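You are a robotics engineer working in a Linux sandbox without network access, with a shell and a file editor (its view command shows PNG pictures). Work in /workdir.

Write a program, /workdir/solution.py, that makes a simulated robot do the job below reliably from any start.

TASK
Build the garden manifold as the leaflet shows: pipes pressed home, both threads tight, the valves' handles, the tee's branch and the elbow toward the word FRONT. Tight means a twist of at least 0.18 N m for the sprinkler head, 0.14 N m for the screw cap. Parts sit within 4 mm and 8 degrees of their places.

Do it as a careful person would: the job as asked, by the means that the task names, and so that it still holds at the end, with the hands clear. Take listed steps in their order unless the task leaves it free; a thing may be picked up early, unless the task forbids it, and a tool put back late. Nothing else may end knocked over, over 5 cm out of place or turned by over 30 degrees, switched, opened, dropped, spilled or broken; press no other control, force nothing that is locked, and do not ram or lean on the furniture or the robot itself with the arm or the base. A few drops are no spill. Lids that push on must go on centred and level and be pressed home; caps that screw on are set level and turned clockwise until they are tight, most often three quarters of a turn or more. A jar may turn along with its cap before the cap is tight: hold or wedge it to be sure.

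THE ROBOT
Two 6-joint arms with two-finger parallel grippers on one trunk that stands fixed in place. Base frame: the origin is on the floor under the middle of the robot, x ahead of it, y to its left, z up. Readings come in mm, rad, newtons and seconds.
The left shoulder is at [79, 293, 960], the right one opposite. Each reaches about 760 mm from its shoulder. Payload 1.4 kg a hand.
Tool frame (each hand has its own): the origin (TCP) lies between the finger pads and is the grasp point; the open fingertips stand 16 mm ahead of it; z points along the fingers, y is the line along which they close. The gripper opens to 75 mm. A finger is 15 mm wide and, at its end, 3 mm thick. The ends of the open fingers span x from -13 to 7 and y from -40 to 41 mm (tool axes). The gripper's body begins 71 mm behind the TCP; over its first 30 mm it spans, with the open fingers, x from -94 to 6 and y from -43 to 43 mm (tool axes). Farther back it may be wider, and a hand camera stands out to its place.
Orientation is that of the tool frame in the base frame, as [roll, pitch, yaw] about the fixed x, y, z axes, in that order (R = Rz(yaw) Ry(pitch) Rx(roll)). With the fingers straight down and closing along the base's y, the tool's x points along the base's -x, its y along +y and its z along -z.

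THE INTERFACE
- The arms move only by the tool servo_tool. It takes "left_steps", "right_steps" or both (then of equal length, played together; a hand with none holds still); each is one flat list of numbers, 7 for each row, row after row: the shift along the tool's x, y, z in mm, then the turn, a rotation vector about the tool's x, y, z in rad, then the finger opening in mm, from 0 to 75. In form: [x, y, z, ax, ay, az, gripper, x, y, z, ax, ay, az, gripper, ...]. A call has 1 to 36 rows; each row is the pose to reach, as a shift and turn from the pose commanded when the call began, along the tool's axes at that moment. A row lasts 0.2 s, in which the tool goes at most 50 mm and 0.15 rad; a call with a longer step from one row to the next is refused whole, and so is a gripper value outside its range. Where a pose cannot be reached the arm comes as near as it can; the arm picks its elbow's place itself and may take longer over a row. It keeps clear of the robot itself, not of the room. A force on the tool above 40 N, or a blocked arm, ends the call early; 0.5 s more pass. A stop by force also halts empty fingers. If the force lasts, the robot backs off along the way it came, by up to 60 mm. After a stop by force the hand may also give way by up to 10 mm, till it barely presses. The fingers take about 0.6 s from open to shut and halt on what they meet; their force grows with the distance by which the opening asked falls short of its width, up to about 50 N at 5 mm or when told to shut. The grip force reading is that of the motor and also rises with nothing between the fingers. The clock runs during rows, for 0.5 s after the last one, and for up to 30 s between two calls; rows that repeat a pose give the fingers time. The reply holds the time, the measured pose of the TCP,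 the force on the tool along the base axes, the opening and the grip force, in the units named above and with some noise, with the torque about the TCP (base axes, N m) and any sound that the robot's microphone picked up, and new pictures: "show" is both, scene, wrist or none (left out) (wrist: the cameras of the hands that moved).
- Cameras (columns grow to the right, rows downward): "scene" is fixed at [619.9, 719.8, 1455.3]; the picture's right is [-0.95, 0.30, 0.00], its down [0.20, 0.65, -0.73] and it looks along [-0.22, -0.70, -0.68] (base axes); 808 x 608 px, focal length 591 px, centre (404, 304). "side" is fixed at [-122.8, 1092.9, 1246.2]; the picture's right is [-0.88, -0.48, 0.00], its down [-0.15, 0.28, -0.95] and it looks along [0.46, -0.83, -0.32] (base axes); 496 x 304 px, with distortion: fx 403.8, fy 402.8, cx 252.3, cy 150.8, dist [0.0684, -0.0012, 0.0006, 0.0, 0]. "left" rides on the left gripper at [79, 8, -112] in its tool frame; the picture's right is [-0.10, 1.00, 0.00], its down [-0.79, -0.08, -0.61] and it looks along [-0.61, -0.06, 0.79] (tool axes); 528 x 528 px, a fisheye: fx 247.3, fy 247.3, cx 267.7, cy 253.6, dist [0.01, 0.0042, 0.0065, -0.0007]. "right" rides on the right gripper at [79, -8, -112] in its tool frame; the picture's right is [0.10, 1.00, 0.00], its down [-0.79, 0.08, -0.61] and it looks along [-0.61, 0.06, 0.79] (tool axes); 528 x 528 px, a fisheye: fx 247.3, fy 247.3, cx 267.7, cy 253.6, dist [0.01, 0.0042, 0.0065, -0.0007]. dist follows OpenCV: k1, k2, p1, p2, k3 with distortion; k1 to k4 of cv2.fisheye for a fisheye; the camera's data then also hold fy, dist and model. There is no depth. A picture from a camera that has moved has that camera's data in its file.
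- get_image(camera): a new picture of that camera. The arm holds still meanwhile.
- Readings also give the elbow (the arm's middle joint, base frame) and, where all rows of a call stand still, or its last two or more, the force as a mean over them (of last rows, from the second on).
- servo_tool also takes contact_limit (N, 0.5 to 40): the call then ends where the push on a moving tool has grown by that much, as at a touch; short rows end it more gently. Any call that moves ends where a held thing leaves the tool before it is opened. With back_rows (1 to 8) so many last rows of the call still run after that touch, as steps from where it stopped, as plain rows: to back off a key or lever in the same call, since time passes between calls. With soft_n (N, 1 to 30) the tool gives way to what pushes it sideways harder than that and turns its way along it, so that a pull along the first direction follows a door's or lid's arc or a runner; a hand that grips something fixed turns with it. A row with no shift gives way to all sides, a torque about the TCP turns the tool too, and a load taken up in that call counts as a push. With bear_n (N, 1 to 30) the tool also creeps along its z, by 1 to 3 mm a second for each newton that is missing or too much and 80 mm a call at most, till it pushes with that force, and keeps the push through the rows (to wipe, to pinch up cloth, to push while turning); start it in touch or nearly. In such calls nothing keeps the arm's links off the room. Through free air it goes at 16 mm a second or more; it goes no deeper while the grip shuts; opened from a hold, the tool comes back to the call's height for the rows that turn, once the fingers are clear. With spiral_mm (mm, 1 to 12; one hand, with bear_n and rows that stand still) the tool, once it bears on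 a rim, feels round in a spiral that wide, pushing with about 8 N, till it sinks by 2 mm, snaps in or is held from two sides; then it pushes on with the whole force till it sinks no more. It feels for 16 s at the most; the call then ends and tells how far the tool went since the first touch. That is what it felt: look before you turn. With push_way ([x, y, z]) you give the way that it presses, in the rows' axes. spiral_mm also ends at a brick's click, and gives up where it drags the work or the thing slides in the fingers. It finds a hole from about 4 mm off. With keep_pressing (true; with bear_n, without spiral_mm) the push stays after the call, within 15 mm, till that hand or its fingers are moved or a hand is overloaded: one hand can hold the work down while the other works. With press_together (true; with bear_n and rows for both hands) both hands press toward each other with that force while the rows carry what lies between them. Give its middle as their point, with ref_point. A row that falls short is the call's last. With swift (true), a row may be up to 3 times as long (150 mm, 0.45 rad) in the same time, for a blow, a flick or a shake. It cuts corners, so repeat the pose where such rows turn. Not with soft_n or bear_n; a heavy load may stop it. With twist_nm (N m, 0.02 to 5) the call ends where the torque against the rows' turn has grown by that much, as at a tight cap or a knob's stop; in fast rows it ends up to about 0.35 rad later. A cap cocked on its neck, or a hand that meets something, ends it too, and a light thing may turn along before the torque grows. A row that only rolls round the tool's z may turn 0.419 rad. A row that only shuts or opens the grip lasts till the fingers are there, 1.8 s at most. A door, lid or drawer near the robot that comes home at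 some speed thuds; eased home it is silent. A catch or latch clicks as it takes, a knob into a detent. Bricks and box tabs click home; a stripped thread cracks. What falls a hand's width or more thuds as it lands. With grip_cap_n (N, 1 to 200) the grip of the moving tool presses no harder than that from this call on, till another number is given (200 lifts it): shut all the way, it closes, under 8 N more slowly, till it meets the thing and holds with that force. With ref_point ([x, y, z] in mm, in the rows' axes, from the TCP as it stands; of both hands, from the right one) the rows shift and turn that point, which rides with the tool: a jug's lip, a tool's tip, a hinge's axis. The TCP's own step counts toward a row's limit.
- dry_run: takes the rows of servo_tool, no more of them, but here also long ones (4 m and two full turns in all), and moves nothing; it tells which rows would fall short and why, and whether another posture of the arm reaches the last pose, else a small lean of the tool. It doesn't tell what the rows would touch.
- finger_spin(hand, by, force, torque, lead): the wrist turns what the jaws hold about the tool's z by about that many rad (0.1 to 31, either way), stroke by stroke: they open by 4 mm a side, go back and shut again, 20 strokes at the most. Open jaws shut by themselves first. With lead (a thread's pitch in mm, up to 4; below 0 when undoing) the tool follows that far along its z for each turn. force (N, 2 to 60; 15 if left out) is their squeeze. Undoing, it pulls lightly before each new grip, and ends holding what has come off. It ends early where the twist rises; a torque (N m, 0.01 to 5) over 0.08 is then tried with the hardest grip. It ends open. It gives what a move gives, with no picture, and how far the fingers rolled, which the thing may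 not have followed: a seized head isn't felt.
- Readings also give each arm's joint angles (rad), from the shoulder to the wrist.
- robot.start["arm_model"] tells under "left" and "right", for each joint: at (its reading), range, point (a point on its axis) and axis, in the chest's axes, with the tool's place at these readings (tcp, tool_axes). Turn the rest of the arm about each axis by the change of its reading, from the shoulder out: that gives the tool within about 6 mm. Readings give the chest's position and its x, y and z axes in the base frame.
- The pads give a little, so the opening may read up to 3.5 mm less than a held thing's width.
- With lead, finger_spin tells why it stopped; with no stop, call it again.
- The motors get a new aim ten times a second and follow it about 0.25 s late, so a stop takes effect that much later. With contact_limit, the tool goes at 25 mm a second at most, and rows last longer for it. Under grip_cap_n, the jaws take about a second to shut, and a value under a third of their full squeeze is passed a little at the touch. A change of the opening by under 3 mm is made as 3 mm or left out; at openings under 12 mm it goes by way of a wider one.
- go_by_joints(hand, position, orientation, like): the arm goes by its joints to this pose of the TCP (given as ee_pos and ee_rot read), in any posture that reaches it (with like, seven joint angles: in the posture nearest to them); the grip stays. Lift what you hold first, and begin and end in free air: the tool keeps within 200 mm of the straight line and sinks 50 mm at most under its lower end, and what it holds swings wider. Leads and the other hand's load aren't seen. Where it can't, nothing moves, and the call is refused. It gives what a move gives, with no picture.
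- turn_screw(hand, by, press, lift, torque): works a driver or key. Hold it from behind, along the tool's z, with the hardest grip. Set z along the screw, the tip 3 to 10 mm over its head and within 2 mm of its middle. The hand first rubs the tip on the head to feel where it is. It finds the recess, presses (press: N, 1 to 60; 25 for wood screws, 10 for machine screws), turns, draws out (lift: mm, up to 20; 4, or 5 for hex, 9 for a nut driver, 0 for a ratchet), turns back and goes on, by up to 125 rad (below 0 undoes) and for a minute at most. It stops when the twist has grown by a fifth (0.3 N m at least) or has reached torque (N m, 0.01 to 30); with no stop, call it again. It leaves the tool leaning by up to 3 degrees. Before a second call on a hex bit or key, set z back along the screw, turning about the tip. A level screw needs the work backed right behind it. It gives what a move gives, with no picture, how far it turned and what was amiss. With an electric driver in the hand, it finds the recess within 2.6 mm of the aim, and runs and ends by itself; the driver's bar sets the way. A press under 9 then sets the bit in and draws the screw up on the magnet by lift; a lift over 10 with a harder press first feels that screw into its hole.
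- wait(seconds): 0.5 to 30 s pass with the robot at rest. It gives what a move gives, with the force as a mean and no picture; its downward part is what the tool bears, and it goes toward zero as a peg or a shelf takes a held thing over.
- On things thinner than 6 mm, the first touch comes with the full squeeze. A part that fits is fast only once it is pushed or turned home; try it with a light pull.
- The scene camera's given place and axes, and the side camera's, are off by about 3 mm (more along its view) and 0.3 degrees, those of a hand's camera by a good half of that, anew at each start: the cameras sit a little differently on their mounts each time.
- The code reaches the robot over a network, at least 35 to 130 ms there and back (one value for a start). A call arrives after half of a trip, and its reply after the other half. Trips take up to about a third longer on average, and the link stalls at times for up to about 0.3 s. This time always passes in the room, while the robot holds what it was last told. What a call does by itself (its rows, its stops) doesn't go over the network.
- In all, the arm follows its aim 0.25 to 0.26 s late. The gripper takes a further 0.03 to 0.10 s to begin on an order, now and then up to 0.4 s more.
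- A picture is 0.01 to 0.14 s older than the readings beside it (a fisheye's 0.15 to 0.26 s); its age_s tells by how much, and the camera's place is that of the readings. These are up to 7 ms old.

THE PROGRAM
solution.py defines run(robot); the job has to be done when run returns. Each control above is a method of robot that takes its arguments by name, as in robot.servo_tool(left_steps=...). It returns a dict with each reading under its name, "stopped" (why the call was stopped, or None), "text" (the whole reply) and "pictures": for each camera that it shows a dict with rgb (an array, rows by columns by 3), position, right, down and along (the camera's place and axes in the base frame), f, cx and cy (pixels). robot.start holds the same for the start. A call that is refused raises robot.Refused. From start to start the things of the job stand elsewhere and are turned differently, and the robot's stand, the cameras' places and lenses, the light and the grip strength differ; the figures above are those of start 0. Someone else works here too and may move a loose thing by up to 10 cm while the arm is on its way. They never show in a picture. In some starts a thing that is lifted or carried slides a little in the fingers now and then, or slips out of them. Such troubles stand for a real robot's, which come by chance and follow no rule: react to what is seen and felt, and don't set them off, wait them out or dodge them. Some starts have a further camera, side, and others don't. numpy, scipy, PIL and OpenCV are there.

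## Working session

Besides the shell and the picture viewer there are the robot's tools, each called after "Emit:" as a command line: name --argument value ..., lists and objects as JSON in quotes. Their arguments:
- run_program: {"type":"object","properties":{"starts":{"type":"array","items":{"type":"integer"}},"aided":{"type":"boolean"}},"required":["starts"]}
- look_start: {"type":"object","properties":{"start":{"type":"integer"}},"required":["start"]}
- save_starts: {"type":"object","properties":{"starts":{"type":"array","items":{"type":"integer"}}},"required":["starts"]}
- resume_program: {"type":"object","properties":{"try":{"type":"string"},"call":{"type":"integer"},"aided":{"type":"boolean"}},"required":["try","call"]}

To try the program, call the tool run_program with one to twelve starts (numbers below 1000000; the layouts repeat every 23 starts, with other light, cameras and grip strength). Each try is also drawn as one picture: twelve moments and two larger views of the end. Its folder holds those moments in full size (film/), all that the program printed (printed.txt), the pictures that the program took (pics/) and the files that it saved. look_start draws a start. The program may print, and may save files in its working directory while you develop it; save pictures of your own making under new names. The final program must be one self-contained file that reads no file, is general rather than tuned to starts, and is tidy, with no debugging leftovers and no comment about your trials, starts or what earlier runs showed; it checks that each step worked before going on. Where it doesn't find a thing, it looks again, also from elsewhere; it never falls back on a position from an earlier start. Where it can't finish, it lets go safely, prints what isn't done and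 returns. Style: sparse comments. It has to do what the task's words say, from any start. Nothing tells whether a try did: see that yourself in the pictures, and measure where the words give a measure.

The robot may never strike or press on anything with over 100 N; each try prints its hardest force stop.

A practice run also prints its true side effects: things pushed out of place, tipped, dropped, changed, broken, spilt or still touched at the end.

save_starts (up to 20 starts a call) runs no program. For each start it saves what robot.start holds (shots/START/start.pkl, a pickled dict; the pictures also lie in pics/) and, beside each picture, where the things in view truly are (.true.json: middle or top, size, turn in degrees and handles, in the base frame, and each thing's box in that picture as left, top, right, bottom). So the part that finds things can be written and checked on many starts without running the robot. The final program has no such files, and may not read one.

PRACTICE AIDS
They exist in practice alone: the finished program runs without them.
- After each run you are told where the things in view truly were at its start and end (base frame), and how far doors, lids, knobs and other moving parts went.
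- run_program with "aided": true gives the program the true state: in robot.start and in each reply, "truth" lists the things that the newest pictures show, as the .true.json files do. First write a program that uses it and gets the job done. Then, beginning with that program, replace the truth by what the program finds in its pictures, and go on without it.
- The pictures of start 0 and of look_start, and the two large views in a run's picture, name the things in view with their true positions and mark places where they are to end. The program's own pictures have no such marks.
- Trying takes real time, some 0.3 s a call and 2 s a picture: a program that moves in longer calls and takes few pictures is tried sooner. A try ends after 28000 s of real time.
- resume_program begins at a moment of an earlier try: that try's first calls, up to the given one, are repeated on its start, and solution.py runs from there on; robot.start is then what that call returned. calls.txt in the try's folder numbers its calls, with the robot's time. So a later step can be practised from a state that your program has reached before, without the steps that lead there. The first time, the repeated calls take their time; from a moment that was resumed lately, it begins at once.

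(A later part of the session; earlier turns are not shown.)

```bash
cd /workdir && cat src/m_cell.py src/l_paths.py
```

```text
# ---------------------------------------------------------------- the work place: moving about and looking

FITTINGS = ['screw cap', 'adaptor', 'blue valve', 'red valve', 'tee', 'washer', 'sprinkler head', 'hose tail', 'elbow',
            'stop end']
PIPES = ['long pipe'] * 2 + ['short pipe'] * 2 + ['stub pipe'] * 3
GAZE = np.array([-0.17, 0, 0.985])
AT_REST = spread((2, 2, 0.4), (2, 2, 3))


def around(point, half):
    return np.array([point[:2] - half, point[:2] + half])


def gazing(arm, point, swing, tilt, distance):
    """Tool poses at which the hand's camera sees the point just over the fingertips."""
    T = leaning(bearing(arm, point) + swing, tilt)
    return shifted(T, point - distance[:, None] * (T[:, :3, :3] @ GAZE) - (T @ arm.mount)[:, :3, 3])


class Cell:
    """Both arms and all that is known of the things before them."""

    def __init__(self, robot):
        self.world = World()
        self.arms = [Arm(robot, self.world, hand) for hand in SIDES]
        self.parts = [Body(name, SHAPES[name], np.eye(4)) for name in FITTINGS + PIPES]
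        self.slabs = {name: Body(name, SHAPES[name], np.eye(4)) for name in SLABS}
        self.header, self.zones, self.spots, self.parked = self.slabs['header'], [], [], set()
        self.table, self.last_seen = np.array([[230.0, -650], [680, 650]]), {}
        self.watcher, self.just_found, self.ghosts, self.decoys = None, [], [], []
        self.trying, self.failed = [], []

    def other(self, arm):
        return self.arms[arm is self.arms[0]]

    def held(self, arm):
        return next((part for part in self.parts if part.holder is arm), None)

    def loose(self):
        return [part for part in self.parts if part in self.world.bodies and not part.holder]

    def obstacles(self, *but):
        """Things at rest, those that have got out of sight on the manifold, and the room kept free."""
        bodies = self.world.bodies + [part for part in self.ghosts if part not in self.world.bodies]
        return [body for body in bodies if body not in but and not isinstance(body.holder, Arm)] + self.zones

    def in_way_of(self, arm):
        other = self.other(arm)
        return self.obstacles() + other.bulk(other.q, other.gap) + [part for part in self.parts if part.holder is other]

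    def load(self, arm, opening=None):
        """Balls that cover the hand and what it holds."""
        part = self.held(arm)
        if part:
            return np.vstack([hand_balls(arm.gap), carried(inverse(arm.T) @ part.T, kind_of(part.name).skin)])
        return np.vstack([hand_balls(arm.gap), hand_balls(opening or arm.gap)])

    def travel(self, arm, T, opening=None, look=False, alone=True):
        """Takes the tool to T by a clear way; the other arm first makes room if this one is to be alone."""
        if alone:
            self.park(self.other(arm))
        goal, margin = arm.joints(T)
        if margin < 0:
            raise NoWay('out of reach of the %s arm' % arm.hand)
        path = path_to(arm, goal, self.load(arm, opening), self.in_way_of(arm), self.table[0, 0] + 25 if self.held(arm) else 0)
        self.parked.discard(arm)
        if arm is self.watcher:
            self.watcher = None
        if not arm.follow(path, opening=opening, look=look) or arm.strained():
            raise Trouble('the %s arm was stopped on its way' % arm.hand)

    def park(self, arm):
        if arm not in self.parked:
            self.travel(arm, pose([270, 450 * SIDES[arm.hand], 1030]) @ leaning(0, 10 * DEG), alone=False)
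            self.parked.add(arm)

    def lookout(self, arm, point, swing, tilt, distance):
        """A pose from which the hand's camera has the point in plain view, if there is one."""
        far, tilts = (a.ravel() for a in np.meshgrid(distance + np.arange(0, 150, 20), tilt + np.arange(0, 0.8, 0.08),
                                                     indexing='ij'))
        T = gazing(arm, point, swing, tilts, far)
        q, margin = arm.joints(T)
        obstacles = self.in_way_of(arm)
        for k in np.flatnonzero(margin > 0.1):
            if room(arm, q[k:k + 1], self.load(arm, OPEN), obstacles) > 16:
                return T[k]

    def stand_by(self, arm, part, *below):
        """Brings the other hand's camera to see the part, and the things below it, from the side."""
        other, point = self.other(arm), part.centre - 10 * UP
        if other is self.watcher or self.held(other):
            return
        swings, tilts, distances = (a.ravel() for a in np.meshgrid(np.arange(-1, 1.1, 0.2), np.arange(0.3, 1.5, 0.2),
                                                                   np.arange(170, 400, 35.0)))
        T = gazing(other, point, swings, tilts, distances)
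        q, margin = other.joints(T)
        eyes = other.camera(T)[:, :3, 3]
        worth = (margin > 0.1) * norm(np.cross(unit(point - eyes), unit(point - arm.view.eye))) ** 2 / distances
        if part.name == 'washer':
            worth *= 0.1 + np.abs(unit(point - eyes)[:, 2])
        lowered = arm.joints(shifted(arm.T, -45 * UP) @ pose([0, 0, -15]))[0]
        working, load = arm.bulk(arm.q, 50) + arm.bulk(lowered, 50) + [part], self.load(other, OPEN)
        wide = load + [0, 0, 0, 10 + 3 * len(self.failed)]
        screens = self.obstacles(part, *below) + arm.bulk(arm.q, arm.gap)
        skin = apply(part.T, kind_of(part.name).skin[::5, :3])
        targets, best = [skin, skin * [1, 1, 0] + (skin[:, 2].min() - 30) * UP], (0, None)
        for k in np.argsort(-worth):
            if worth[k] <= best[0]:
                break
            if room(other, q[k:k + 1], load, self.obstacles()) > 16 and room(other, q[k:k + 1], wide, working) > 20:
                shown = [np.mean(cast(screens, eyes[k], unit(points - eyes[k]))[0] > norm(points - eyes[k])) for points in targets]
                best = max(best, (worth[k] * shown[0] * (0.3 + 0.7 * shown[1]), k), key=lambda option: option[0])
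        if best[0]:
            with suppress(NoWay):
                self.travel(other, T[best[1]], OPEN, alone=False)
                self.watcher = other

    def second_look(self, arm):
        """Adds the other hand's picture, if it stands by, to the one that this hand has just taken."""
        if self.watcher is not self.other(arm):
            return [arm.view]
        self.watcher.look()
        arm.view.T = arm.camera()
        return [arm.view, self.watcher.view]

    def try_view(self, arm, T, alone=True):
        with suppress(NoWay):
            self.travel(arm, T, None if self.held(arm) else OPEN, look=True, alone=alone)
            return True

    def look_at(self, shots):
        """Pictures of places, each given as point, swing, tilt and distance."""
        taken = []
        for point, *how in shots:
            for arm in sorted(self.arms, key=lambda arm: norm(point - shoulder(arm.hand))):
                T = self.lookout(arm, point, *how)
                if T is not None and self.try_view(arm, T, point[1] * SIDES[arm.hand] < 150):
                    base = min((b for b in self.slabs.values() if b in self.world.bodies), key=lambda b: norm(b.centre - point))
                    taken.append((arm.view, base, inverse(base.T)))
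                    break
        return [view.moved(base.T @ then) for view, base, then in taken]

    def sight(self, arm, body, seen):
        """Takes in a board or the header as found in the arm's last picture."""
        if body not in self.world.bodies:
            flat = pose([*seen.T[:2, 3], TABLE_Z]) @ turn(2, np.arctan2(seen.T[1, 0], seen.T[0, 0]))
            self.world.put(body, flat, spread((60, 60, 0.3), (0.15, 0.15, 20)))
        self.world.measure(body, seen.T, arm.sensitivity(camera=True), spread(3, 0.8))
        self.world.observe(arm, arm.view)

    def find_boards(self):
        names = ['pipe board', 'fittings board']
        for x, y, z in ((370, 330, 1000), (350, 400, 1030), (400, 280, 1020), (320, 350, 980)):
            seen = []
            for arm in self.arms:
                side = SIDES[arm.hand]
                self.travel(arm, pose([x, y * side, z]) @ leaning(0, 10 * DEG), OPEN, look=True, alone=False)
                seen.append([find_slab(name, arm.view, around(np.array([470, 370 * side]), 170), 10, 3.5) for name in names])
            pair = max([seen[0][0], seen[1][1]], [seen[0][1], seen[1][0]], key=lambda pair: sum(b.sureness for b in pair))
            if min(board.sureness for board in pair) > 0.5:
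                break
        else:
            raise Trouble('the two boards were not found')
        for arm, board in zip(self.arms, pair):
            self.sight(arm, self.slabs[board.name], board)
        left, right = (self.slabs[board.name].T[:3, 3] for board in pair)
        self.table = np.array([[(left[0] + right[0]) / 2 - 168, right[1] - 185], [(left[0] + right[0]) / 2 + 160, left[1] + 190]])
        self.zones = surroundings(left, right)

    def find_header(self):
        """Finds the header with each hand in turn, and free spots on the table before it."""
        area = np.array([[self.table[0, 0] + 80, -150], [self.table[1, 0] - 40, 170]])
        if self.header.slots is not None:
            area = around(self.header.T[:3, 3], 110)
        for arm in self.arms:
            self.park(arm)
        manifold = [part for part in self.parts if part.storey()]
        self.zones.append(Body('room', Shape(box(area[:, 0], area[:, 1] + [-170, 170], (TABLE_Z, self.summit()), UNKNOWN)), np.eye(4)))
        self.world.bodies = [body for body in self.world.bodies if body not in manifold + [self.header]]
        try:
            for arm in self.arms:
                any(self.spy_header(arm, area, swing) for swing in (0.5, 0.2, 0.8))
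        finally:
            self.zones.pop()
            self.world.bodies += manifold
            self.world.refresh()
        if self.header not in self.world.bodies:
            raise Trouble('the header was not found')

    def spy_header(self, arm, area, swing):
        T = self.lookout(arm, np.r_[area.mean(0), TABLE_Z], swing * SIDES[arm.hand], 0.3, 340)
        if T is None or not self.try_view(arm, T):
            return False
        seen = find_slab('header', arm.view, area, 5, 1.5)
        if seen.sureness < 0.35 or (self.header in self.world.bodies and seen.T[:3, 0] @ self.header.T[:3, 0] < 0):
            return False
        self.sight(arm, self.header, seen)
        self.spots = self.spots or self.free_spots(arm.view)
        return True

    def summit(self):
        return max([TABLE_Z + 95] + [apply(p.T, p.shape.points)[:, 2].max() for p in self.parts if isinstance(p.holder, Body)])

    def free_spots(self, view):
        ring = np.array([(x, y, 0) for x in range(-30, 31, 10) for y in range(-30, 31, 10)])
        spots = [np.array([x, y, TABLE_Z]) for x in self.table[0, 0] + np.array([45, 85, 130]) for y in range(-140, 211, 70)]
        return [spot for spot in spots if view.inside(view.project(spot + ring)).all()
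                and np.mean(view.palette.suits(sample(view.rgb, view.project(spot + ring)), TABLE) > 0.03) > 0.8]

    def search(self, parts, area):
        """Looks for these parts within the area, and closer at those it is not sure of; returns the ones not found."""
        parts, area, inspected = list(parts), np.clip(area, *self.table), []
        for part in parts:
            self.world.forget(part)
        top = TABLE_Z + BOARD_TOP + 2 * max(part.shape.half.max() for part in parts)
        self.zones.append(Body('room', Shape(box(*area.T, (TABLE_Z, top), UNKNOWN)), np.eye(4)))
        try:
            xs, ys = (np.linspace(low, high, 2 * max(2, round((high - low) / 140)) + 1)[1::2] for low, high in area.T)
            views = self.look_at([(np.array([x, y, TABLE_Z + 20]), 0.3 * (-1) ** (i + j), 0.1 + 0.2 * (x > xs[0]), 200)
                                  for j, y in enumerate(ys) for i, x in enumerate(xs[::(-1) ** j])])
            for _ in range(5):
                doubtful = []
                for body in find([part.name for part in parts], views, self.world.bodies + self.decoys, area):
                    plain = body.T[2, 2] > 0.99 and body.T[2, 3] > TABLE_Z + 5 and body.sureness > 0.25
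                    if plain or (body.sureness > 0.1 and any(norm(body.centre - point) < 30 for point in inspected)):
                        part = next(part for part in parts if part.name == body.name)
                        self.world.put(part, settled(body, self.world.bodies), about_middle(body, AT_REST))
                        self.ghosts = [ghost for ghost in self.ghosts if ghost is not part]
                        parts.remove(part)
                    elif all(norm(body.centre - point) >= 30 for point in inspected):
                        doubtful.append(body.centre)
                if not doubtful:
                    break
                inspected += doubtful
                views += self.look_at([(point, swing, 0.45, 160) for point in doubtful for swing in (-0.8, 0.8)])
        finally:
            self.zones.pop()
        return parts

    def search_boards(self):
        for name, names in (('pipe board', PIPES), ('fittings board', FITTINGS)):
            board = self.slabs[name]
            half = np.abs(board.T[:2, :2]) @ board.shape.half[:2] + (45, 85)
            lost = self.search([part for part in self.parts if part.name in names], around(board.T[:3, 3], half))
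            self.last_seen.update(dict.fromkeys(lost, board.centre))


# ---------------------------------------------------------------- ways through the room

LEVERS = np.array([500, 500, 420, 240, 170, 90])


def bearing(arm, point):
    x, y, _ = point - shoulder(arm.hand)
    return np.arctan2(y, x)


def room(arm, q, local, obstacles):
    """Clearance of the forearm and of the balls on the tool at these joint angles."""
    return np.minimum(clearance(carried(arm.true_pose(q, 0), local), obstacles),
                      clearance(forearm_balls(arm.hand, q), obstacles))


def path_to(arm, goal, local, obstacles, edge):
    """A short clear path of joint angles to the goal, which keeps beyond x = edge where it can."""
    nodes = [arm.q, goal]
    for T in arm.true_pose(np.array(nodes), 0):
        heading = bearing(arm, T[:3, 3])
        outward = turn(2, heading)[:3, 0]
        stops = [shifted(T @ pose([0, 0, -back]), rise * UP) for back in (0, 45) for rise in (5, 50, 100, 160, 230)]
        stops += [pose(shoulder(arm.hand) + 400 * outward + rise * UP) @ leaning(heading, 0.6) for rise in (0, 70, 140)]
        for stop in stops:
            q, margin = arm.joints(shifted(stop, -np.arange(0, 200, 20)[:, None] * outward))
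            nodes += list(q[margin > 0.04][:1])
    for wanted in (16, 7, 3):
        path = shortest_path(arm, np.array(nodes), local, obstacles, edge, wanted)
        if path is not None:
            return path
        strays = np.repeat(nodes[:2], 60, 0) + np.random.default_rng(wanted).normal(size=(120, 6)) * 6 * wanted ** 0.7 / LEVERS
        strays = strays[(arm.joints(arm.true_pose(strays, 0))[1] > 0.04)]
        nodes += list(strays[np.argsort(-room(arm, strays, local, obstacles), kind='stable')[:24]])
    raise NoWay('no clear way for the %s arm' % arm.hand)


def shortest_path(arm, nodes, local, obstacles, edge, wanted):
    """From the first node to the second; near its ends the path may be as tight as they are."""
    ends, spare = arm.true_pose(nodes[:2], 0)[:, :3, 3], room(arm, nodes[:2], local, obstacles)
    lengths = norm((nodes[:, None] - nodes) * LEVERS)
    costs, tried = lengths + 30, set()
    blocked = room(arm, nodes, local, obstacles) < min(wanted, spare.min() - 1.5)
    costs[blocked] = costs[:, blocked] = np.inf
    while len(tried) < 800:
        total, before = dijkstra(costs, indices=1, return_predecessors=True)
        if np.isinf(total[0]):
            return None
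        route = [0]
        while route[-1] != 1:
            route.append(before[route[-1]])
        untried = [(i, j) for i, j in zip(route, route[1:]) if (i, j) not in tried]
        if not untried:
            return nodes[route[1:]]
        for i, j in untried:
            q = np.linspace(nodes[i], nodes[j], int(lengths[i, j] / 14) + 3)[1:]
            places = arm.true_pose(q, 0)[:, :3, 3]
            beyond = np.maximum(norm(places[:, None] - ends) - 75, 0)
            gaps = room(arm, q, local, obstacles)
            risk = 2 * np.mean(places[:, 0] < edge) + 2 * np.mean(np.exp(-np.maximum(gaps, -10) / 5))
            clear = (gaps >= np.minimum((spare - 1.5 + 0.2 * beyond).min(1), wanted)).all()
            costs[i, j] = costs[j, i] = costs[i, j] * (1 + risk) if clear else np.inf
            tried |= {(i, j), (j, i)}
```

```bash
cd /workdir && cat src/o_joints.py src/p_hands.py
```

```text
# ---------------------------------------------------------------- the leaflet

# the parts in the order of fitting, each with its outlet, counted from the brass end
LEAFLET = [('screw cap', 4), ('long pipe', 0), ('long pipe', 3), ('short pipe', 1), ('short pipe', 2),
           ('adaptor', 0), ('blue valve', 1), ('red valve', 2), ('tee', 3), ('washer', 0), ('sprinkler head', 0),
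           ('stub pipe', 1), ('stub pipe', 2), ('stub pipe', 3), ('hose tail', 1), ('elbow', 2), ('stop end', 3)]
# how far a part goes past the mouth of what takes it
DEPTHS = {'screw cap': 11.8, 'washer': 13.7, 'sprinkler head': 10.7}
WASHER_DROP = 5.7


class Goal:
    """Where a part belongs: on the header's outlet or on the part of the goal below it."""

    def __init__(self, header, name, outlet, below):
        self.header, self.name, self.below, self.depth = header, name, below, DEPTHS.get(name, 22.3)
        self.mouth = ((0, 0, 2 * SHAPES[below.name].half[2]) if below
                      else (OUTLETS[outlet], 0, 93.1 if outlet == 4 else SOCKET_TOP))
        self.outlet, self.part, self.troubles, self.drop = outlet, None, 0, WASHER_DROP * (name == 'washer')
        self.done = self.snapped = False

    @property
    def parent(self):
        return self.below.part if self.below else self.header

    def seat(self):
        return pose(apply(self.parent.T, self.mouth), self.header.T[:3, :3]) @ pose(-self.depth * UP)

    def miss(self, part):
        """The place of the part's foot from the mouth."""
        return part.T[:3, 3] - apply(self.parent.T, self.mouth)

    def home(self):
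        """Pipes snap home; fittings only slide onto them."""
        return self.snapped if self.name in PIPES else self.miss(self.part)[2] < 2.5 - self.depth

    def spin(self, part):
        x, y, _ = self.header.T[:3, :3].T @ part.T[:3, 0]
        return np.arctan2(y, x)

    def askew(self, part):
        """How far a part that has a front is turned from FRONT."""
        return self.spin(part) * (HOLDS[part.name][0] == 1)

    def on_axis(self, part, height=None):
        """The part's pose straight on the mouth, with its foot at this height or else where it is."""
        height = self.miss(part)[2] if height is None else height
        return shifted(self.seat() @ turn(2, self.spin(part)), (height + self.depth) * UP)


# ---------------------------------------------------------------- taking, carrying and setting down

# a thing is plainly there where its sureness is over SURE
SURE, SQUASH = 0.1, 1.5
SLIDE = spread((0.7, 0.3, 0.7), (0.7, 2, 0.7))


class Hands(Cell):
    """Moves one part at a time, watching it with the hands' cameras."""

    def sureness(self, body, *views):
        return sureness(body, views, self.world.bodies)

    def move(self, arm, *poses, **options):
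        if not arm.go(*poses, **options) or arm.strained():
            raise Trouble('the %s hand has met something' % arm.hand)

    def close_in(self, arm, aim, tolerance):
        """Goes to a pose that is worked out anew after each look."""
        for attempt in range(3):
            if norm(offset(arm.T, aim())[:3]) > tolerance + 0.3 * attempt:
                self.move(arm, aim(), pace=12, look=True)

    def in_hand(self, arm, part, covariance):
        """A covariance about the TCP as one of the held part."""
        A = about(-apply(inverse(arm.T), part.T[:3, 3]))
        return A @ covariance @ A.T

    def reach_for(self, arm, part, grip, opening):
        """Brings the open fingers round the part."""
        self.trying = [(arm, part.T @ grip)]
        self.travel(arm, part.T @ grip @ pose([0, 0, -BACK]), opening, look=True)
        if missing(part, [arm.view], self.world.bodies):
            if not part.holder:
                self.disown(part)
            raise Trouble('the %s is not where it was' % part.name)
        self.just_found = []
        self.move(arm, part.T @ grip @ pose([0, 0, -12]), pace=12, look=True)
        self.close_in(arm, lambda: part.T @ grip, 1.2)

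    def pinch(self, arm, part, width):
        soft = part.name == 'washer'
        arm.hold(width - SQUASH if soft else 0, rows=1)
        arm.hold()
        if not -4.5 < arm.gap - width < (1 if soft else 2.5):
            self.let_go(arm, width + PLAY)
            if not part.holder:
                self.mislay(part)
            raise Trouble('the fingers missed the ' + part.name)
        arm.width = arm.gap

    def grasp(self, arm, part, grip, width):
        """Shuts the fingers on the part, which centres it between them."""
        miss = offset(inverse(arm.T) @ part.T @ grip, np.eye(4))
        self.pinch(arm, part, width)
        part.T = arm.T @ nudged(np.eye(4), miss * [1, 0, 1, 0, 1, 0]) @ inverse(grip)
        self.world.put(part, part.T, self.in_hand(arm, part, spread((1, 0.7, 1), (1.5, 2, 1.5))), arm)

    def headway(self, arm):
        """Height of the fingers over the table or board under them."""
        tips = apply(arm.T, finger_balls(arm.gap)[:, :3])
        return (tips[:, 2] - top_height(tips, self.world.bodies)).min()

    def grab(self, part, station, side, k, g):
        arm, grip, width = self.arms[side], station.grips.tools[g], station.grips.widths[g]
        self.world.put(part, station.poses[k], about_middle(part, AT_REST), part.holder)
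        self.reach_for(arm, part, grip, width + station.play[side, k, g])
        if part.name == 'washer' and self.headway(arm) < 6:
            # it is so thin that its height is felt, by the fingertips on the top below it
            arm.touch(shifted(part.T @ grip, (arm.T[2, 3] - (part.T @ grip)[2, 3] - self.headway(arm) - 2.5) * UP))
            part.T = shifted(part.T, min(self.headway(arm), 1) * UP)
        self.grasp(arm, part, grip, width)

    def take(self, part, station, side, k, g):
        self.grab(part, station, side, k, g)
        arm = part.holder
        arm.go(shifted(arm.T, LIFT * UP), pace=10)
        self.watch(arm)
        if part.name == 'washer' and self.sureness(part, arm.view) < SURE / 2:
            self.mislay(part)
            raise Trouble('the washer has not come along')

    def mislay(self, part):
        self.last_seen[part] = part.centre
        self.ghosts += [part] * isinstance(part.holder, Body)
        self.world.forget(part)

    def disown(self, part):
        """Gives a part up; if it has only just been found, that was some other thing."""
        self.decoys += [copy(part)] * (part in self.just_found)
        self.mislay(part)

    def watch(self, arm):
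        """Makes sure how the part sits between the fingers, where it may have slid; returns whether it is seen."""
        part = self.held(arm)
        sinking = np.r_[arm.T[2, :3], 0, 0, 0]
        self.world.doubt(part, self.in_hand(arm, part, SLIDE + 2 * np.outer(sinking, sinking)))
        expected = inverse(arm.T) @ part.T
        arm.look()
        if arm.gap < arm.width - 6:
            self.mislay(part)
            raise Trouble('the %s has slipped from the fingers' % part.name)
        views = self.second_look(arm)
        if self.sureness(part, *views) < SURE * len(views):
            self.regain(arm, part, expected, views)
        return not missing(part, views, self.world.bodies)

    def regain(self, arm, part, expected, views):
        """Looks for the part in all the ways in which it could be between the fingers."""
        angles = np.radians(np.arange(-90, 91, 6))
        poses = arm.T @ turn(1, angles) @ expected
        shifts = np.array([(x, 0, z) for x in range(-24, 25, 2) for z in range(-24, 25, 2)]) @ arm.T[:3, :3].T
        scores = sum(templates_of(part.name).scores(Clues(view, []), poses, np.array([shifts] * len(poses))) for view in views)
        others, pads = [body for body in self.world.bodies if body is not part], carried(arm.T, finger_balls(arm.gap) - [0, 0, 4, 0])
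        best, bar = None, max(self.sureness(part, *views) + 0.12, SURE)
        for k in np.argsort(-scores.max(1))[:8]:
            shift = shifts[scores[k].argmax()]
            body = Body(part.name, part.shape, shifted(poses[k], shift))
            refine(body, views, others, spread(1.5, 3))
            score = sureness(body, views, others) - 0.1 * abs(angles[k]) - 0.004 * norm(shift)
            if score > bar and abs(clearance(pads, [body])) < 2.5 and all(overlap(body, other) < 0.05 for other in others):
                best, bar = body, score
        if best:
            self.world.put(part, best.T, self.in_hand(arm, best, 2 * SLIDE), arm)
            arm.look()
            views[:] = self.second_look(arm)

    def let_go(self, arm, opening, back=BACK):
        """Opens the fingers and draws them back."""
        if norm(arm.force) > 6:
            arm.relax()
        arm.hold(min(opening, OPEN), rows=1)
        if back:
            arm.go(shifted(arm.T @ pose([0, 0, -back]), 3 * UP), pace=12, look=True)

    def set_down(self, part, station, side, k, g):
        arm = self.arms[side]

        def aim(height):
            return shifted(station.poses[k], height * UP) @ inverse(part.T) @ arm.T

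        self.trying = [(arm, aim(0))]
        self.travel(arm, aim(LIFT))
        self.watch(arm)
        arm.go(aim(6), pace=12, look=True)
        arm.touch(aim(-3))
        self.world.put(part, station.poses[k], about_middle(part, AT_REST))
        self.let_go(arm, arm.gap + station.play[side, k, g])

    def put_away(self, arm):
        """Sets what the hand has on a free spot, and looks for it there anew."""
        part, side = self.held(arm), self.arms.index(arm)
        stations = resting_stations(self, Grips(part))
        while part.holder:
            station = min(stations, key=lambda station: station.best[side, -1] + station.extra, default=None)
            if station is None or np.isinf(station.best[side, -1]):
                self.lay_down(arm)
            elif station.check(*station.choose(side, -1)):
                self.set_down(part, station, *station.choose(side, -1))
        self.mislay(part)
        self.search([part], around(part.centre, 60))

    def lay_down(self, arm):
        """Lets go of the part as low over the table as the grip allows, however it comes to lie."""
        part, obstacles, options = self.held(arm), self.in_way_of(arm), []
        local, load = inverse(arm.T) @ part.T, self.load(arm, arm.gap + PLAY)
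        for spot, swing, tilt in product(self.spots, (-0.5, 0, 0.5), np.arange(-0.3, 1.4, 0.15)):
            T = leaning(bearing(arm, spot) + swing, tilt)
            T = shifted(T, spot - apply(T @ local, part.shape.centre))
            T = shifted(T, (1 + TABLE_Z - (carried(T, load) @ [0, 0, 1, -1]).min()) * UP)
            q, margin = arm.joints(np.array([T, shifted(T, LIFT * UP), T @ pose([0, 0, -BACK])]))
            body = Body(part.name, part.shape, T @ local)
            if margin.min() > 0.08 and clearance(carried(T, load), obstacles, -np.inf) > 15 and room(arm, q, load, obstacles)[1:].min() > 10:
                options.append((body.centre[2] + 10 * np.exp((self.table[0, 0] + 45 - spot[0]) / 30), T))
        if not options:
            raise Trouble('no way to set down the ' + part.name)
        T = min(options, key=lambda option: option[0])[1]
        self.travel(arm, shifted(T, LIFT * UP))
        arm.go(shifted(T, 6 * UP), pace=12)
        arm.touch(shifted(T, -2 * UP))
        self.mislay(part)
        self.let_go(arm, arm.gap + PLAY)
```

```bash
cd /workdir && cat src/q_fit.py src/r_job.py
```

```text
# ---------------------------------------------------------------- putting a part in its place and making it fast

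NUDGE = spread((1.2, 1.2, 0.05), (0.15, 0.15, 0.3))
ASIDE = np.stack(np.meshgrid(*[np.arange(-4, 4.1, 0.25)] * 2), -1)
GUIDED = spread((0.6, 0.6, 99), (1, 1, 999))
TIGHT, ASKEW = 0.3, 3.5 * DEG


class Fitter(Hands):

    def review(self, arm, goal):
        """Looks at the part and at the header, both of which a touch may have shifted."""
        self.world.doubt(self.header, NUDGE)
        seen = self.watch(arm)
        views = [arm.view] + [eye.view for eye in self.arms if eye is self.watcher]
        if self.sureness(self.header, *views) < SURE / 2 > self.sureness(goal.parent, *views):
            self.mislay(self.header)
            raise Trouble('the header is not where it was')
        if not seen:
            raise Trouble('the %s is not seen between the fingers' % self.held(arm).name)

    def review_guided(self, goal):
        """The same where the part is on its way down its place."""
        part = goal.part
        self.world.doubt(self.header, NUDGE)
        self.world.doubt(part, self.in_hand(part.holder, part, SLIDE))
        self.world.measure(part, goal.on_axis(part), self.world.sensitivity(goal.parent), GUIDED)
        part.holder.look()
        self.second_look(part.holder)

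    def enter(self, goal, part, side, k):
        """Taps the part onto its mouth, each time where the mouth is then likeliest to be, till it goes in."""
        arm = self.arms[side]

        def aim(height, aside=(0, 0)):
            return shifted(goal.seat() @ SPINS[k], [*aside, goal.depth + height]) @ inverse(part.T) @ arm.T

        self.trying = [(arm, aim(goal.drop - goal.depth))]
        self.travel(arm, aim(HOVER), look=True)
        self.stand_by(arm, part, goal.parent)
        creep, belief = np.zeros(2), (1 + dot(ASIDE, ASIDE) / 1.5) ** -2
        for _ in range(8):
            self.review(arm, goal)
            self.move(arm, aim(8), pace=6, look=True)
            self.second_look(arm)
            for _ in range(3):
                aside = ASIDE.reshape(-1, 2)[cv2.GaussianBlur(belief, (0, 0), 2.5).argmax()]
                for _ in range(3):
                    arm.go(shifted(arm.T, 4 * UP), aim(12, aside - creep), aim(3.5, aside - creep), pace=4)
                    over = goal.miss(part)[:2]
                    creep += 0.6 * np.clip(over - aside, -2, 2)
                    if norm(over - aside) < 0.7:
                        break
                arm.touch(shifted(arm.T, -(goal.miss(part)[2] + 4.5) * UP))
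                *landed, height = goal.miss(part)
                if height > -3 and part.name != 'washer':
                    arm.touch(shifted(arm.T, -UP), force=4)
                    height = goal.miss(part)[2] + arm.flex(4)
                if (height < -3 or part.name == 'washer') and norm(goal.miss(part)[:2]) < 4.5:
                    goal.part, goal.snapped, arm.sounds = part, False, ''
                    return
                off = ASIDE - (2 * over + landed) / 3
                belief *= 1 - 0.75 * np.exp(-dot(off, off) / 0.8)
            self.move(arm, shifted(arm.T, 6 * UP), aim(18), pace=6)
        raise Trouble('the %s does not go into its place' % part.name)

    def find_fitted(self, goal, views):
        """Finds how a fitted part is turned, or the washer caught; returns whether the part may be there."""
        part, riders = goal.part, [(body, body.T) for body in self.parts if body.holder is goal.part]
        others, poses = [body for body in self.world.bodies if body is not part], [part.T]
        if HOLDS[part.name][0] == 1:
            poses += list(part.T @ turn(2, np.radians(np.arange(8, 360, 8))))
        if part.name == 'washer':
            leans = turn(2, np.arange(8) * np.pi / 4) @ turn(1, 18 * DEG)
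            poses = [goal.seat(), goal.on_axis(part, 0), *goal.on_axis(part, -4) @ leans]
        body = max((Body(part.name, part.shape, T) for T in poses), key=lambda body: evidence(body, views, others)[0])
        refine(body, views, others, spread((0.7, 0.7, 1.5), (0.7, 0.7, 6)))
        if sureness(body, views, others) > SURE / 2:
            self.world.put(part, goal.on_axis(body), spread(0.4, (0.5, 0.5, 2)), goal.parent)
            for rider, T in riders:
                self.world.put(rider, T, spread(0.4, (0.5, 0.5, 2)), part)
        return not missing(body, views, others)

    def leave(self, goal, height=None, back=BACK):
        """Lets go of the part, which stays on the manifold with its foot at this height."""
        part = goal.part
        arm = part.holder
        arm.relax()
        self.world.put(part, goal.on_axis(part, height), spread((0.3, 0.3, 0.7), (0.5, 0.5, 5)), goal.parent)
        self.world.doubt(self.header, NUDGE)
        self.let_go(arm, arm.gap + PLAY, back)
        if back and not self.find_fitted(goal, self.second_look(arm)):
            raise Trouble('the %s is not seen in its place' % part.name)

    def back_out(self, goal, reason):
        part, goal.part = goal.part, None
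        part.holder.go(shifted(part.holder.T, (25 - min(goal.miss(part)[2], 0)) * UP), pace=6)
        raise Trouble('the %s %s' % (part.name, reason))

    def sink(self, goal):
        """Lets the part slide down as far as it goes with little force."""
        part, arm = goal.part, goal.part.holder
        for force in (0, 4, 8):
            arm.touch(goal.on_axis(part, -goal.depth) @ inverse(part.T) @ arm.T, force=force)
            if goal.miss(part)[2] < 3 - goal.depth or norm(goal.miss(part)[:2]) > 6:
                break
        self.review_guided(goal)
        if goal.miss(part)[2] > -8:
            self.back_out(goal, 'sticks on its way in')

    def turn_part(self, goal, angle, force=0.0):
        part, arm = goal.part, goal.part.holder
        angles = np.linspace(0, angle, int(abs(angle) / 0.08) + 2)[1:]
        return arm.touch(*goal.on_axis(part) @ turn(2, angles) @ inverse(part.T) @ arm.T, force=force, pace=20)

    def regrip(self, goal, angle):
        """Takes the part anew, in the best way to turn it by the angle and then press it."""
        part = goal.part
        if isinstance(part.holder, Arm):
            self.leave(goal, -goal.depth)
            angle = -goal.askew(part)
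        grips, poses = Grips(part), part.T @ kind_of(part.name).alike[:HOLDS[part.name][0]]
        for share in (1, 0.5, 0.2):
            stations = [Station(self, grips, poses @ turn(2, turned), 0, work, tilts=(0, 100))
                        for turned, work in ((0, 0), (share * angle, 2))]
            cost, choice = cheapest(stations)
            if np.isfinite(cost):
                self.grab(part, stations[0], *choice)
                part.holder.sounds = ''
                return
        raise Trouble('no way to take hold of the ' + part.name)

    def face_front(self, goal):
        for _ in range(10):
            angle = -goal.askew(goal.part)
            if abs(angle) < 2 * DEG:
                return
            if abs(angle) > 8 * DEG:
                if abs(self.free_turn(goal)) < 7 * DEG:
                    self.regrip(goal, angle)
                angle = self.free_turn(goal) or np.clip(angle, -7 * DEG, 7 * DEG)
            self.turn_part(goal, angle)
            self.review_guided(goal)
        if abs(goal.askew(goal.part)) > 5 * DEG:
            raise Trouble('the %s does not turn to the front' % goal.name)

    def free_turn(self, goal):
        """How far the hand can turn the part toward the front as it holds it."""
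        part, arm, angles = goal.part, goal.part.holder, np.linspace(0, -goal.askew(goal.part), 13)
        q, margin = arm.joints(goal.on_axis(part) @ turn(2, angles) @ inverse(part.T) @ arm.T)
        obstacles = [body for body in self.in_way_of(arm) if body is not part]
        gaps = room(arm, q, np.vstack([finger_balls(arm.gap)[ROOTS], PALM, WRIST, CAMERA]), obstacles)
        free = (margin > min(margin[0] - 0.01, 0.05)) & (gaps > min(gaps[0] - 1, 4))
        return angles[np.cumprod(free).sum() - 1]

    def press(self, goal):
        """Presses harder and harder till the part is home."""
        arm = goal.part.holder
        q, forces = arm.q, list(range(12, 41, 4))
        while True:
            goal.snapped |= 'snap' in arm.sounds
            if goal.home() or not forces or arm.stopped:
                return
            if goal.miss(goal.part)[2] < -goal.depth - 12:
                self.back_out(goal, 'has missed its place')
            arm.pulse(q, forces.pop(0))

    def press_home(self, goal):
        part = goal.part
        for _ in range(4):
            if not isinstance(part.holder, Arm):
                if goal.home() and abs(goal.askew(part)) < ASKEW:
                    return
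                self.regrip(goal, -goal.askew(part))
            self.sink(goal)
            self.face_front(goal)
            self.press(goal)
            self.leave(goal, -goal.depth if goal.home() else None)
        raise Trouble('the %s does not stay in its place' % goal.name)

    def seat_washer(self, goal):
        """Circles the washer down round the thread, and drops it from there."""
        part = goal.part
        for _ in range(4):
            if not isinstance(part.holder, Arm):
                if goal.miss(part)[2] < 4 - goal.depth:
                    return
                self.regrip(goal, 0)
            arm, top = part.holder, goal.miss(part)[2]
            circles = [shifted(goal.on_axis(part, top + (goal.drop - goal.depth - top) * s), 6 * s * (1 - s) * turn(2, 20 * s)[:3, 0])
                       for s in np.linspace(0, 1, 21)[1:]]
            arm.touch(*np.array(circles) @ inverse(part.T) @ arm.T)
            self.world.doubt(part, self.in_hand(arm, part, spread((1, 0.5, 1), (2, 6, 2))))
            self.review(arm, goal)
            if goal.miss(part)[2] > -3 or norm(goal.miss(part)[:2]) > 3.5:
                self.back_out(goal, 'has not gone over the thread')
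            self.leave(goal, -goal.depth)
        raise Trouble('the washer does not lie on its seat')

    def screw_tight(self, goal):
        part, below = goal.part, goal.parent
        if isinstance(part.holder, Arm):
            part.holder.touch(shifted(part.holder.T, -2 * UP), force=3)
            self.turn_part(goal, -0.2, 3)
            self.leave(goal)
        turns = Station(self, Grips(part), goal.seat() @ NOTCHES, 0, 0.3, tilts=(0, 100))
        if below is self.header:
            return self.tighten(goal, turns, *widest_sweep(turns.checked()))
        # the adaptor would turn along on its pipe, so the other hand holds it
        holds = Station(self, Grips(below), below.T @ kind_of(below.name).alike, 0, tilts=(90, 115))
        worth, sweep, hold = steadied_sweep(turns, holds)
        if np.isinf(worth):
            raise Trouble('no way to hold the %s and turn the %s' % (below.name, part.name))
        arm, width = self.arms[hold[0]], holds.grips.widths[hold[2]]
        self.reach_for(arm, below, inverse(below.T) @ holds.tools[hold[1:]], width + holds.play[hold])
        self.pinch(arm, below, width)
        self.parked.add(arm)
        self.watcher = arm
        try:
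            self.tighten(goal, turns, worth, sweep)
        finally:
            self.parked.discard(arm)
            self.watcher = None
            self.let_go(arm, width + holds.play[hold])

    def tighten(self, goal, station, worth, sweep):
        """Turns the part clockwise, stroke by stroke, till two strokes in a row have ended on a high twist."""
        if np.isinf(worth):
            raise Trouble('no way to turn the ' + goal.name)
        part, (side, k, g, steps) = goal.part, sweep
        arm, grip, width = self.arms[side], station.grips.tools[g], station.grips.widths[g]
        free, tight = [0.06] * 3, 0

        def turned():
            return (k * NOTCH - goal.spin(part) + 1) % (2 * np.pi) - 1

        def rewind():
            self.world.put(part, goal.on_axis(part) @ turn(2, turned()), spread(0.5, (1, 1, 0.1)), goal.parent)

        def stroke(rise):
            rises = [rise]
            while turned() < steps * NOTCH - 0.05 and len(rises) < 30:
                self.turn_part(goal, -min(0.1 if rises[-1] > 0.12 else 0.35, steps * NOTCH - turned()), 3)
                rises.append(arm.torque[2] - np.median(free))
                # a weak grip slips before the full twist is reached
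                if rises[-1] > TIGHT or (len(rises) > 4 and min(rises[-4:]) > 0.7 * TIGHT):
                    return True, rises[-1]
                free.extend([arm.torque[2]] * int(rises[-1] < 0.12))
            return False, rises[-1]

        rewind()
        self.reach_for(arm, part, grip, width + PLAY)
        rise = 0.0
        for _ in range(int(10 * np.pi / (steps * NOTCH)) + 2):
            self.grasp(arm, part, grip, width)
            firm, rise = stroke(rise)
            tight = (tight + 1) * firm
            self.leave(goal, back=BACK * (tight > 1))
            if tight > 1:
                if goal.miss(part)[2] > 3 - goal.depth:
                    raise Trouble('the %s jams before it is down' % part.name)
                return
            self.move(arm, shifted(arm.T, 4 * UP))
            way = shifted(part.T, 4 * UP) @ turn(2, np.linspace(0, turned(), steps + 1)) @ grip
            rewind()
            self.move(arm, *way[1:], look=True)
            self.close_in(arm, lambda: part.T @ grip, 1.8)
        raise Trouble('the %s does not get tight' % part.name)


# ---------------------------------------------------------------- the job

class Job(Fitter):

    def __init__(self, robot):
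        super().__init__(robot)
        self.goals, tops = [], {}
        for name, outlet in LEAFLET:
            self.goals.append(Goal(self.header, name, outlet, tops.get(outlet)))
            if name != 'washer':
                tops[outlet] = self.goals[-1]

    def advance(self, goal):
        """Takes a part that suits the goal one step nearer to it."""
        for arm in self.arms:
            if self.held(arm) and self.held(arm).name != goal.name:
                self.put_away(arm)
        parts = [part for part in self.parts if isinstance(part.holder, Arm)]
        parts = parts or [part for part in self.loose() if part.name == goal.name]
        if not parts:
            return self.seek(goal.name)
        (_, route), part = min(((plan(self, part, goal), part) for part in parts), key=lambda option: option[0][0])
        if not route:
            if part in self.just_found:
                self.disown(part)
            elif not part.holder and self.make_room(part):
                return
            raise Trouble('no way to bring the %s to its place' % goal.name)
        station, (side, k, grip) = route[0]
        if not part.holder:
            self.take(part, station, side, k, grip)
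        elif station.work:
            self.enter(goal, part, side, k)
        else:
            self.set_down(part, station, side, k, grip)

    def make_room(self, part):
        """Takes away a neighbour that may be in the way of taking this part."""
        for other in sorted(self.loose(), key=lambda other: norm(other.centre - part.centre))[1:]:
            if norm(other.centre - part.centre) < 130:
                start = start_station(self, Grips(other))
                cost, choice = cheapest([start])
                if np.isfinite(cost):
                    self.take(other, start, *choice)
                    return True

    def seek(self, name):
        """Looks for a missing part where it was last seen, and then all over the table."""
        parts = [part for part in self.parts if part.name == name and part not in self.world.bodies]
        areas = [around(self.last_seen[part], 135) for part in parts if part in self.last_seen]
        (x0, y0), (x1, y1) = self.table
        areas += [np.array([[x0, y], [x1, y + (y1 - y0) / 3]]) for y in np.linspace(y0, y1, 4)[:3]]
        for area in areas:
            lost = self.search(parts, area)
            self.just_found = [part for part in parts if part not in lost]
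            if self.just_found:
                return
        self.decoys = []
        raise Trouble('the %s was not found' % name)

    def recover(self, goal):
        """After a mishap, frees the hands from the manifold and makes sure where things are."""
        touched = goal.part is not None
        for arm in self.arms:
            part = self.held(arm)
            touched |= norm(apply(inverse(self.header.T), arm.T[:3, 3]) / (330, 150, 350)) < 1
            if part and arm.gap < arm.width - 6:
                self.mislay(part)
            elif part and part is goal.part:
                with suppress(Trouble):
                    self.leave(goal)
            elif arm.strained() or (part and norm(goal.miss(part)) < 20):
                with suppress(NoWay):
                    arm.go(shifted(arm.T @ pose([0, 0, 0 if part else -BACK]), 20 * UP), pace=6)
            if not self.held(arm) and arm.opening < 35:
                arm.hold(45, rows=1)
        if touched or self.header not in self.world.bodies:
            self.find_header()
            self.inspect(goal.outlet)
        for arm in self.arms:
            if self.held(arm) and goal.troubles % 2 == 0:
                self.put_away(arm)

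    def inspect(self, outlet):
        """Looks from two sides at what stands on an outlet; the goals that are not met are open again."""
        goals = [goal for goal in self.goals if goal.outlet == outlet and goal.part in self.world.bodies
                 and isinstance(goal.part.holder, Body)]
        if not goals:
            return
        self.world.doubt(self.header, NUDGE)
        views = self.look_at([(goals[-1].part.T[:3, 3] - 15 * UP, swing, 0.6, 170) for swing in (-0.5, 0.5)])
        seen = False
        for goal in goals[::-1]:
            seen |= goal.snapped
            if not seen or HOLDS[goal.name][0] == 1:
                seen = self.find_fitted(goal, views) or seen
            if not seen:
                self.mislay(goal.part)
            goal.done = goal.done and seen and abs(goal.askew(goal.part)) < ASKEW + DEG

    def install(self, goal):
        mishap, self.failed = False, []
        for _ in range(60):
            try:
                if mishap:
                    mishap = False
                    self.recover(goal)
                if goal.parent not in self.world.bodies:
                    return
                if goal.part not in self.world.bodies:
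                    goal.part = None
                    self.advance(goal)
                    continue
                {'screw cap': self.screw_tight, 'sprinkler head': self.screw_tight,
                 'washer': self.seat_washer}.get(goal.name, self.press_home)(goal)
                goal.done = True
                return
            except Trouble:
                mishap, goal.troubles = True, goal.troubles + 1
                self.failed, self.trying = self.failed + self.trying, []
                if goal.troubles > 11:
                    raise
        raise Trouble('the %s does not get to its place' % goal.name)

    def survey(self):
        self.find_boards()
        self.search_boards()
        self.find_header()
        for name in sorted({part.name for part in self.parts if part not in self.world.bodies}):
            with suppress(Trouble):
                self.seek(name)

    def open_goals(self):
        return [goal for goal in self.goals if not goal.done]

    def build(self):
        for _ in range(4):
            while self.open_goals():
                self.install(self.open_goals()[0])
            for outlet in range(len(OUTLETS)):
                self.inspect(outlet)
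            if not self.open_goals():
                return
        raise Trouble('the parts do not stay in their places')

    def withdraw(self):
        """Sets down what a hand still has, and takes both hands away."""
        for arm in self.arms:
            if self.held(arm):
                with suppress(Trouble):
                    self.put_away(arm)
        for arm in self.arms:
            self.park(arm)


def run(robot):
    job = Job(robot)
    for steps in ((job.survey, job.build), (job.withdraw,)):
        try:
            for step in steps:
                step()
        except (Trouble, robot.Refused) as trouble:
            print('Stopped: %s.' % trouble)
    if job.open_goals():
        print('Not done: %s.' % ', '.join(goal.name for goal in job.open_goals()))
```

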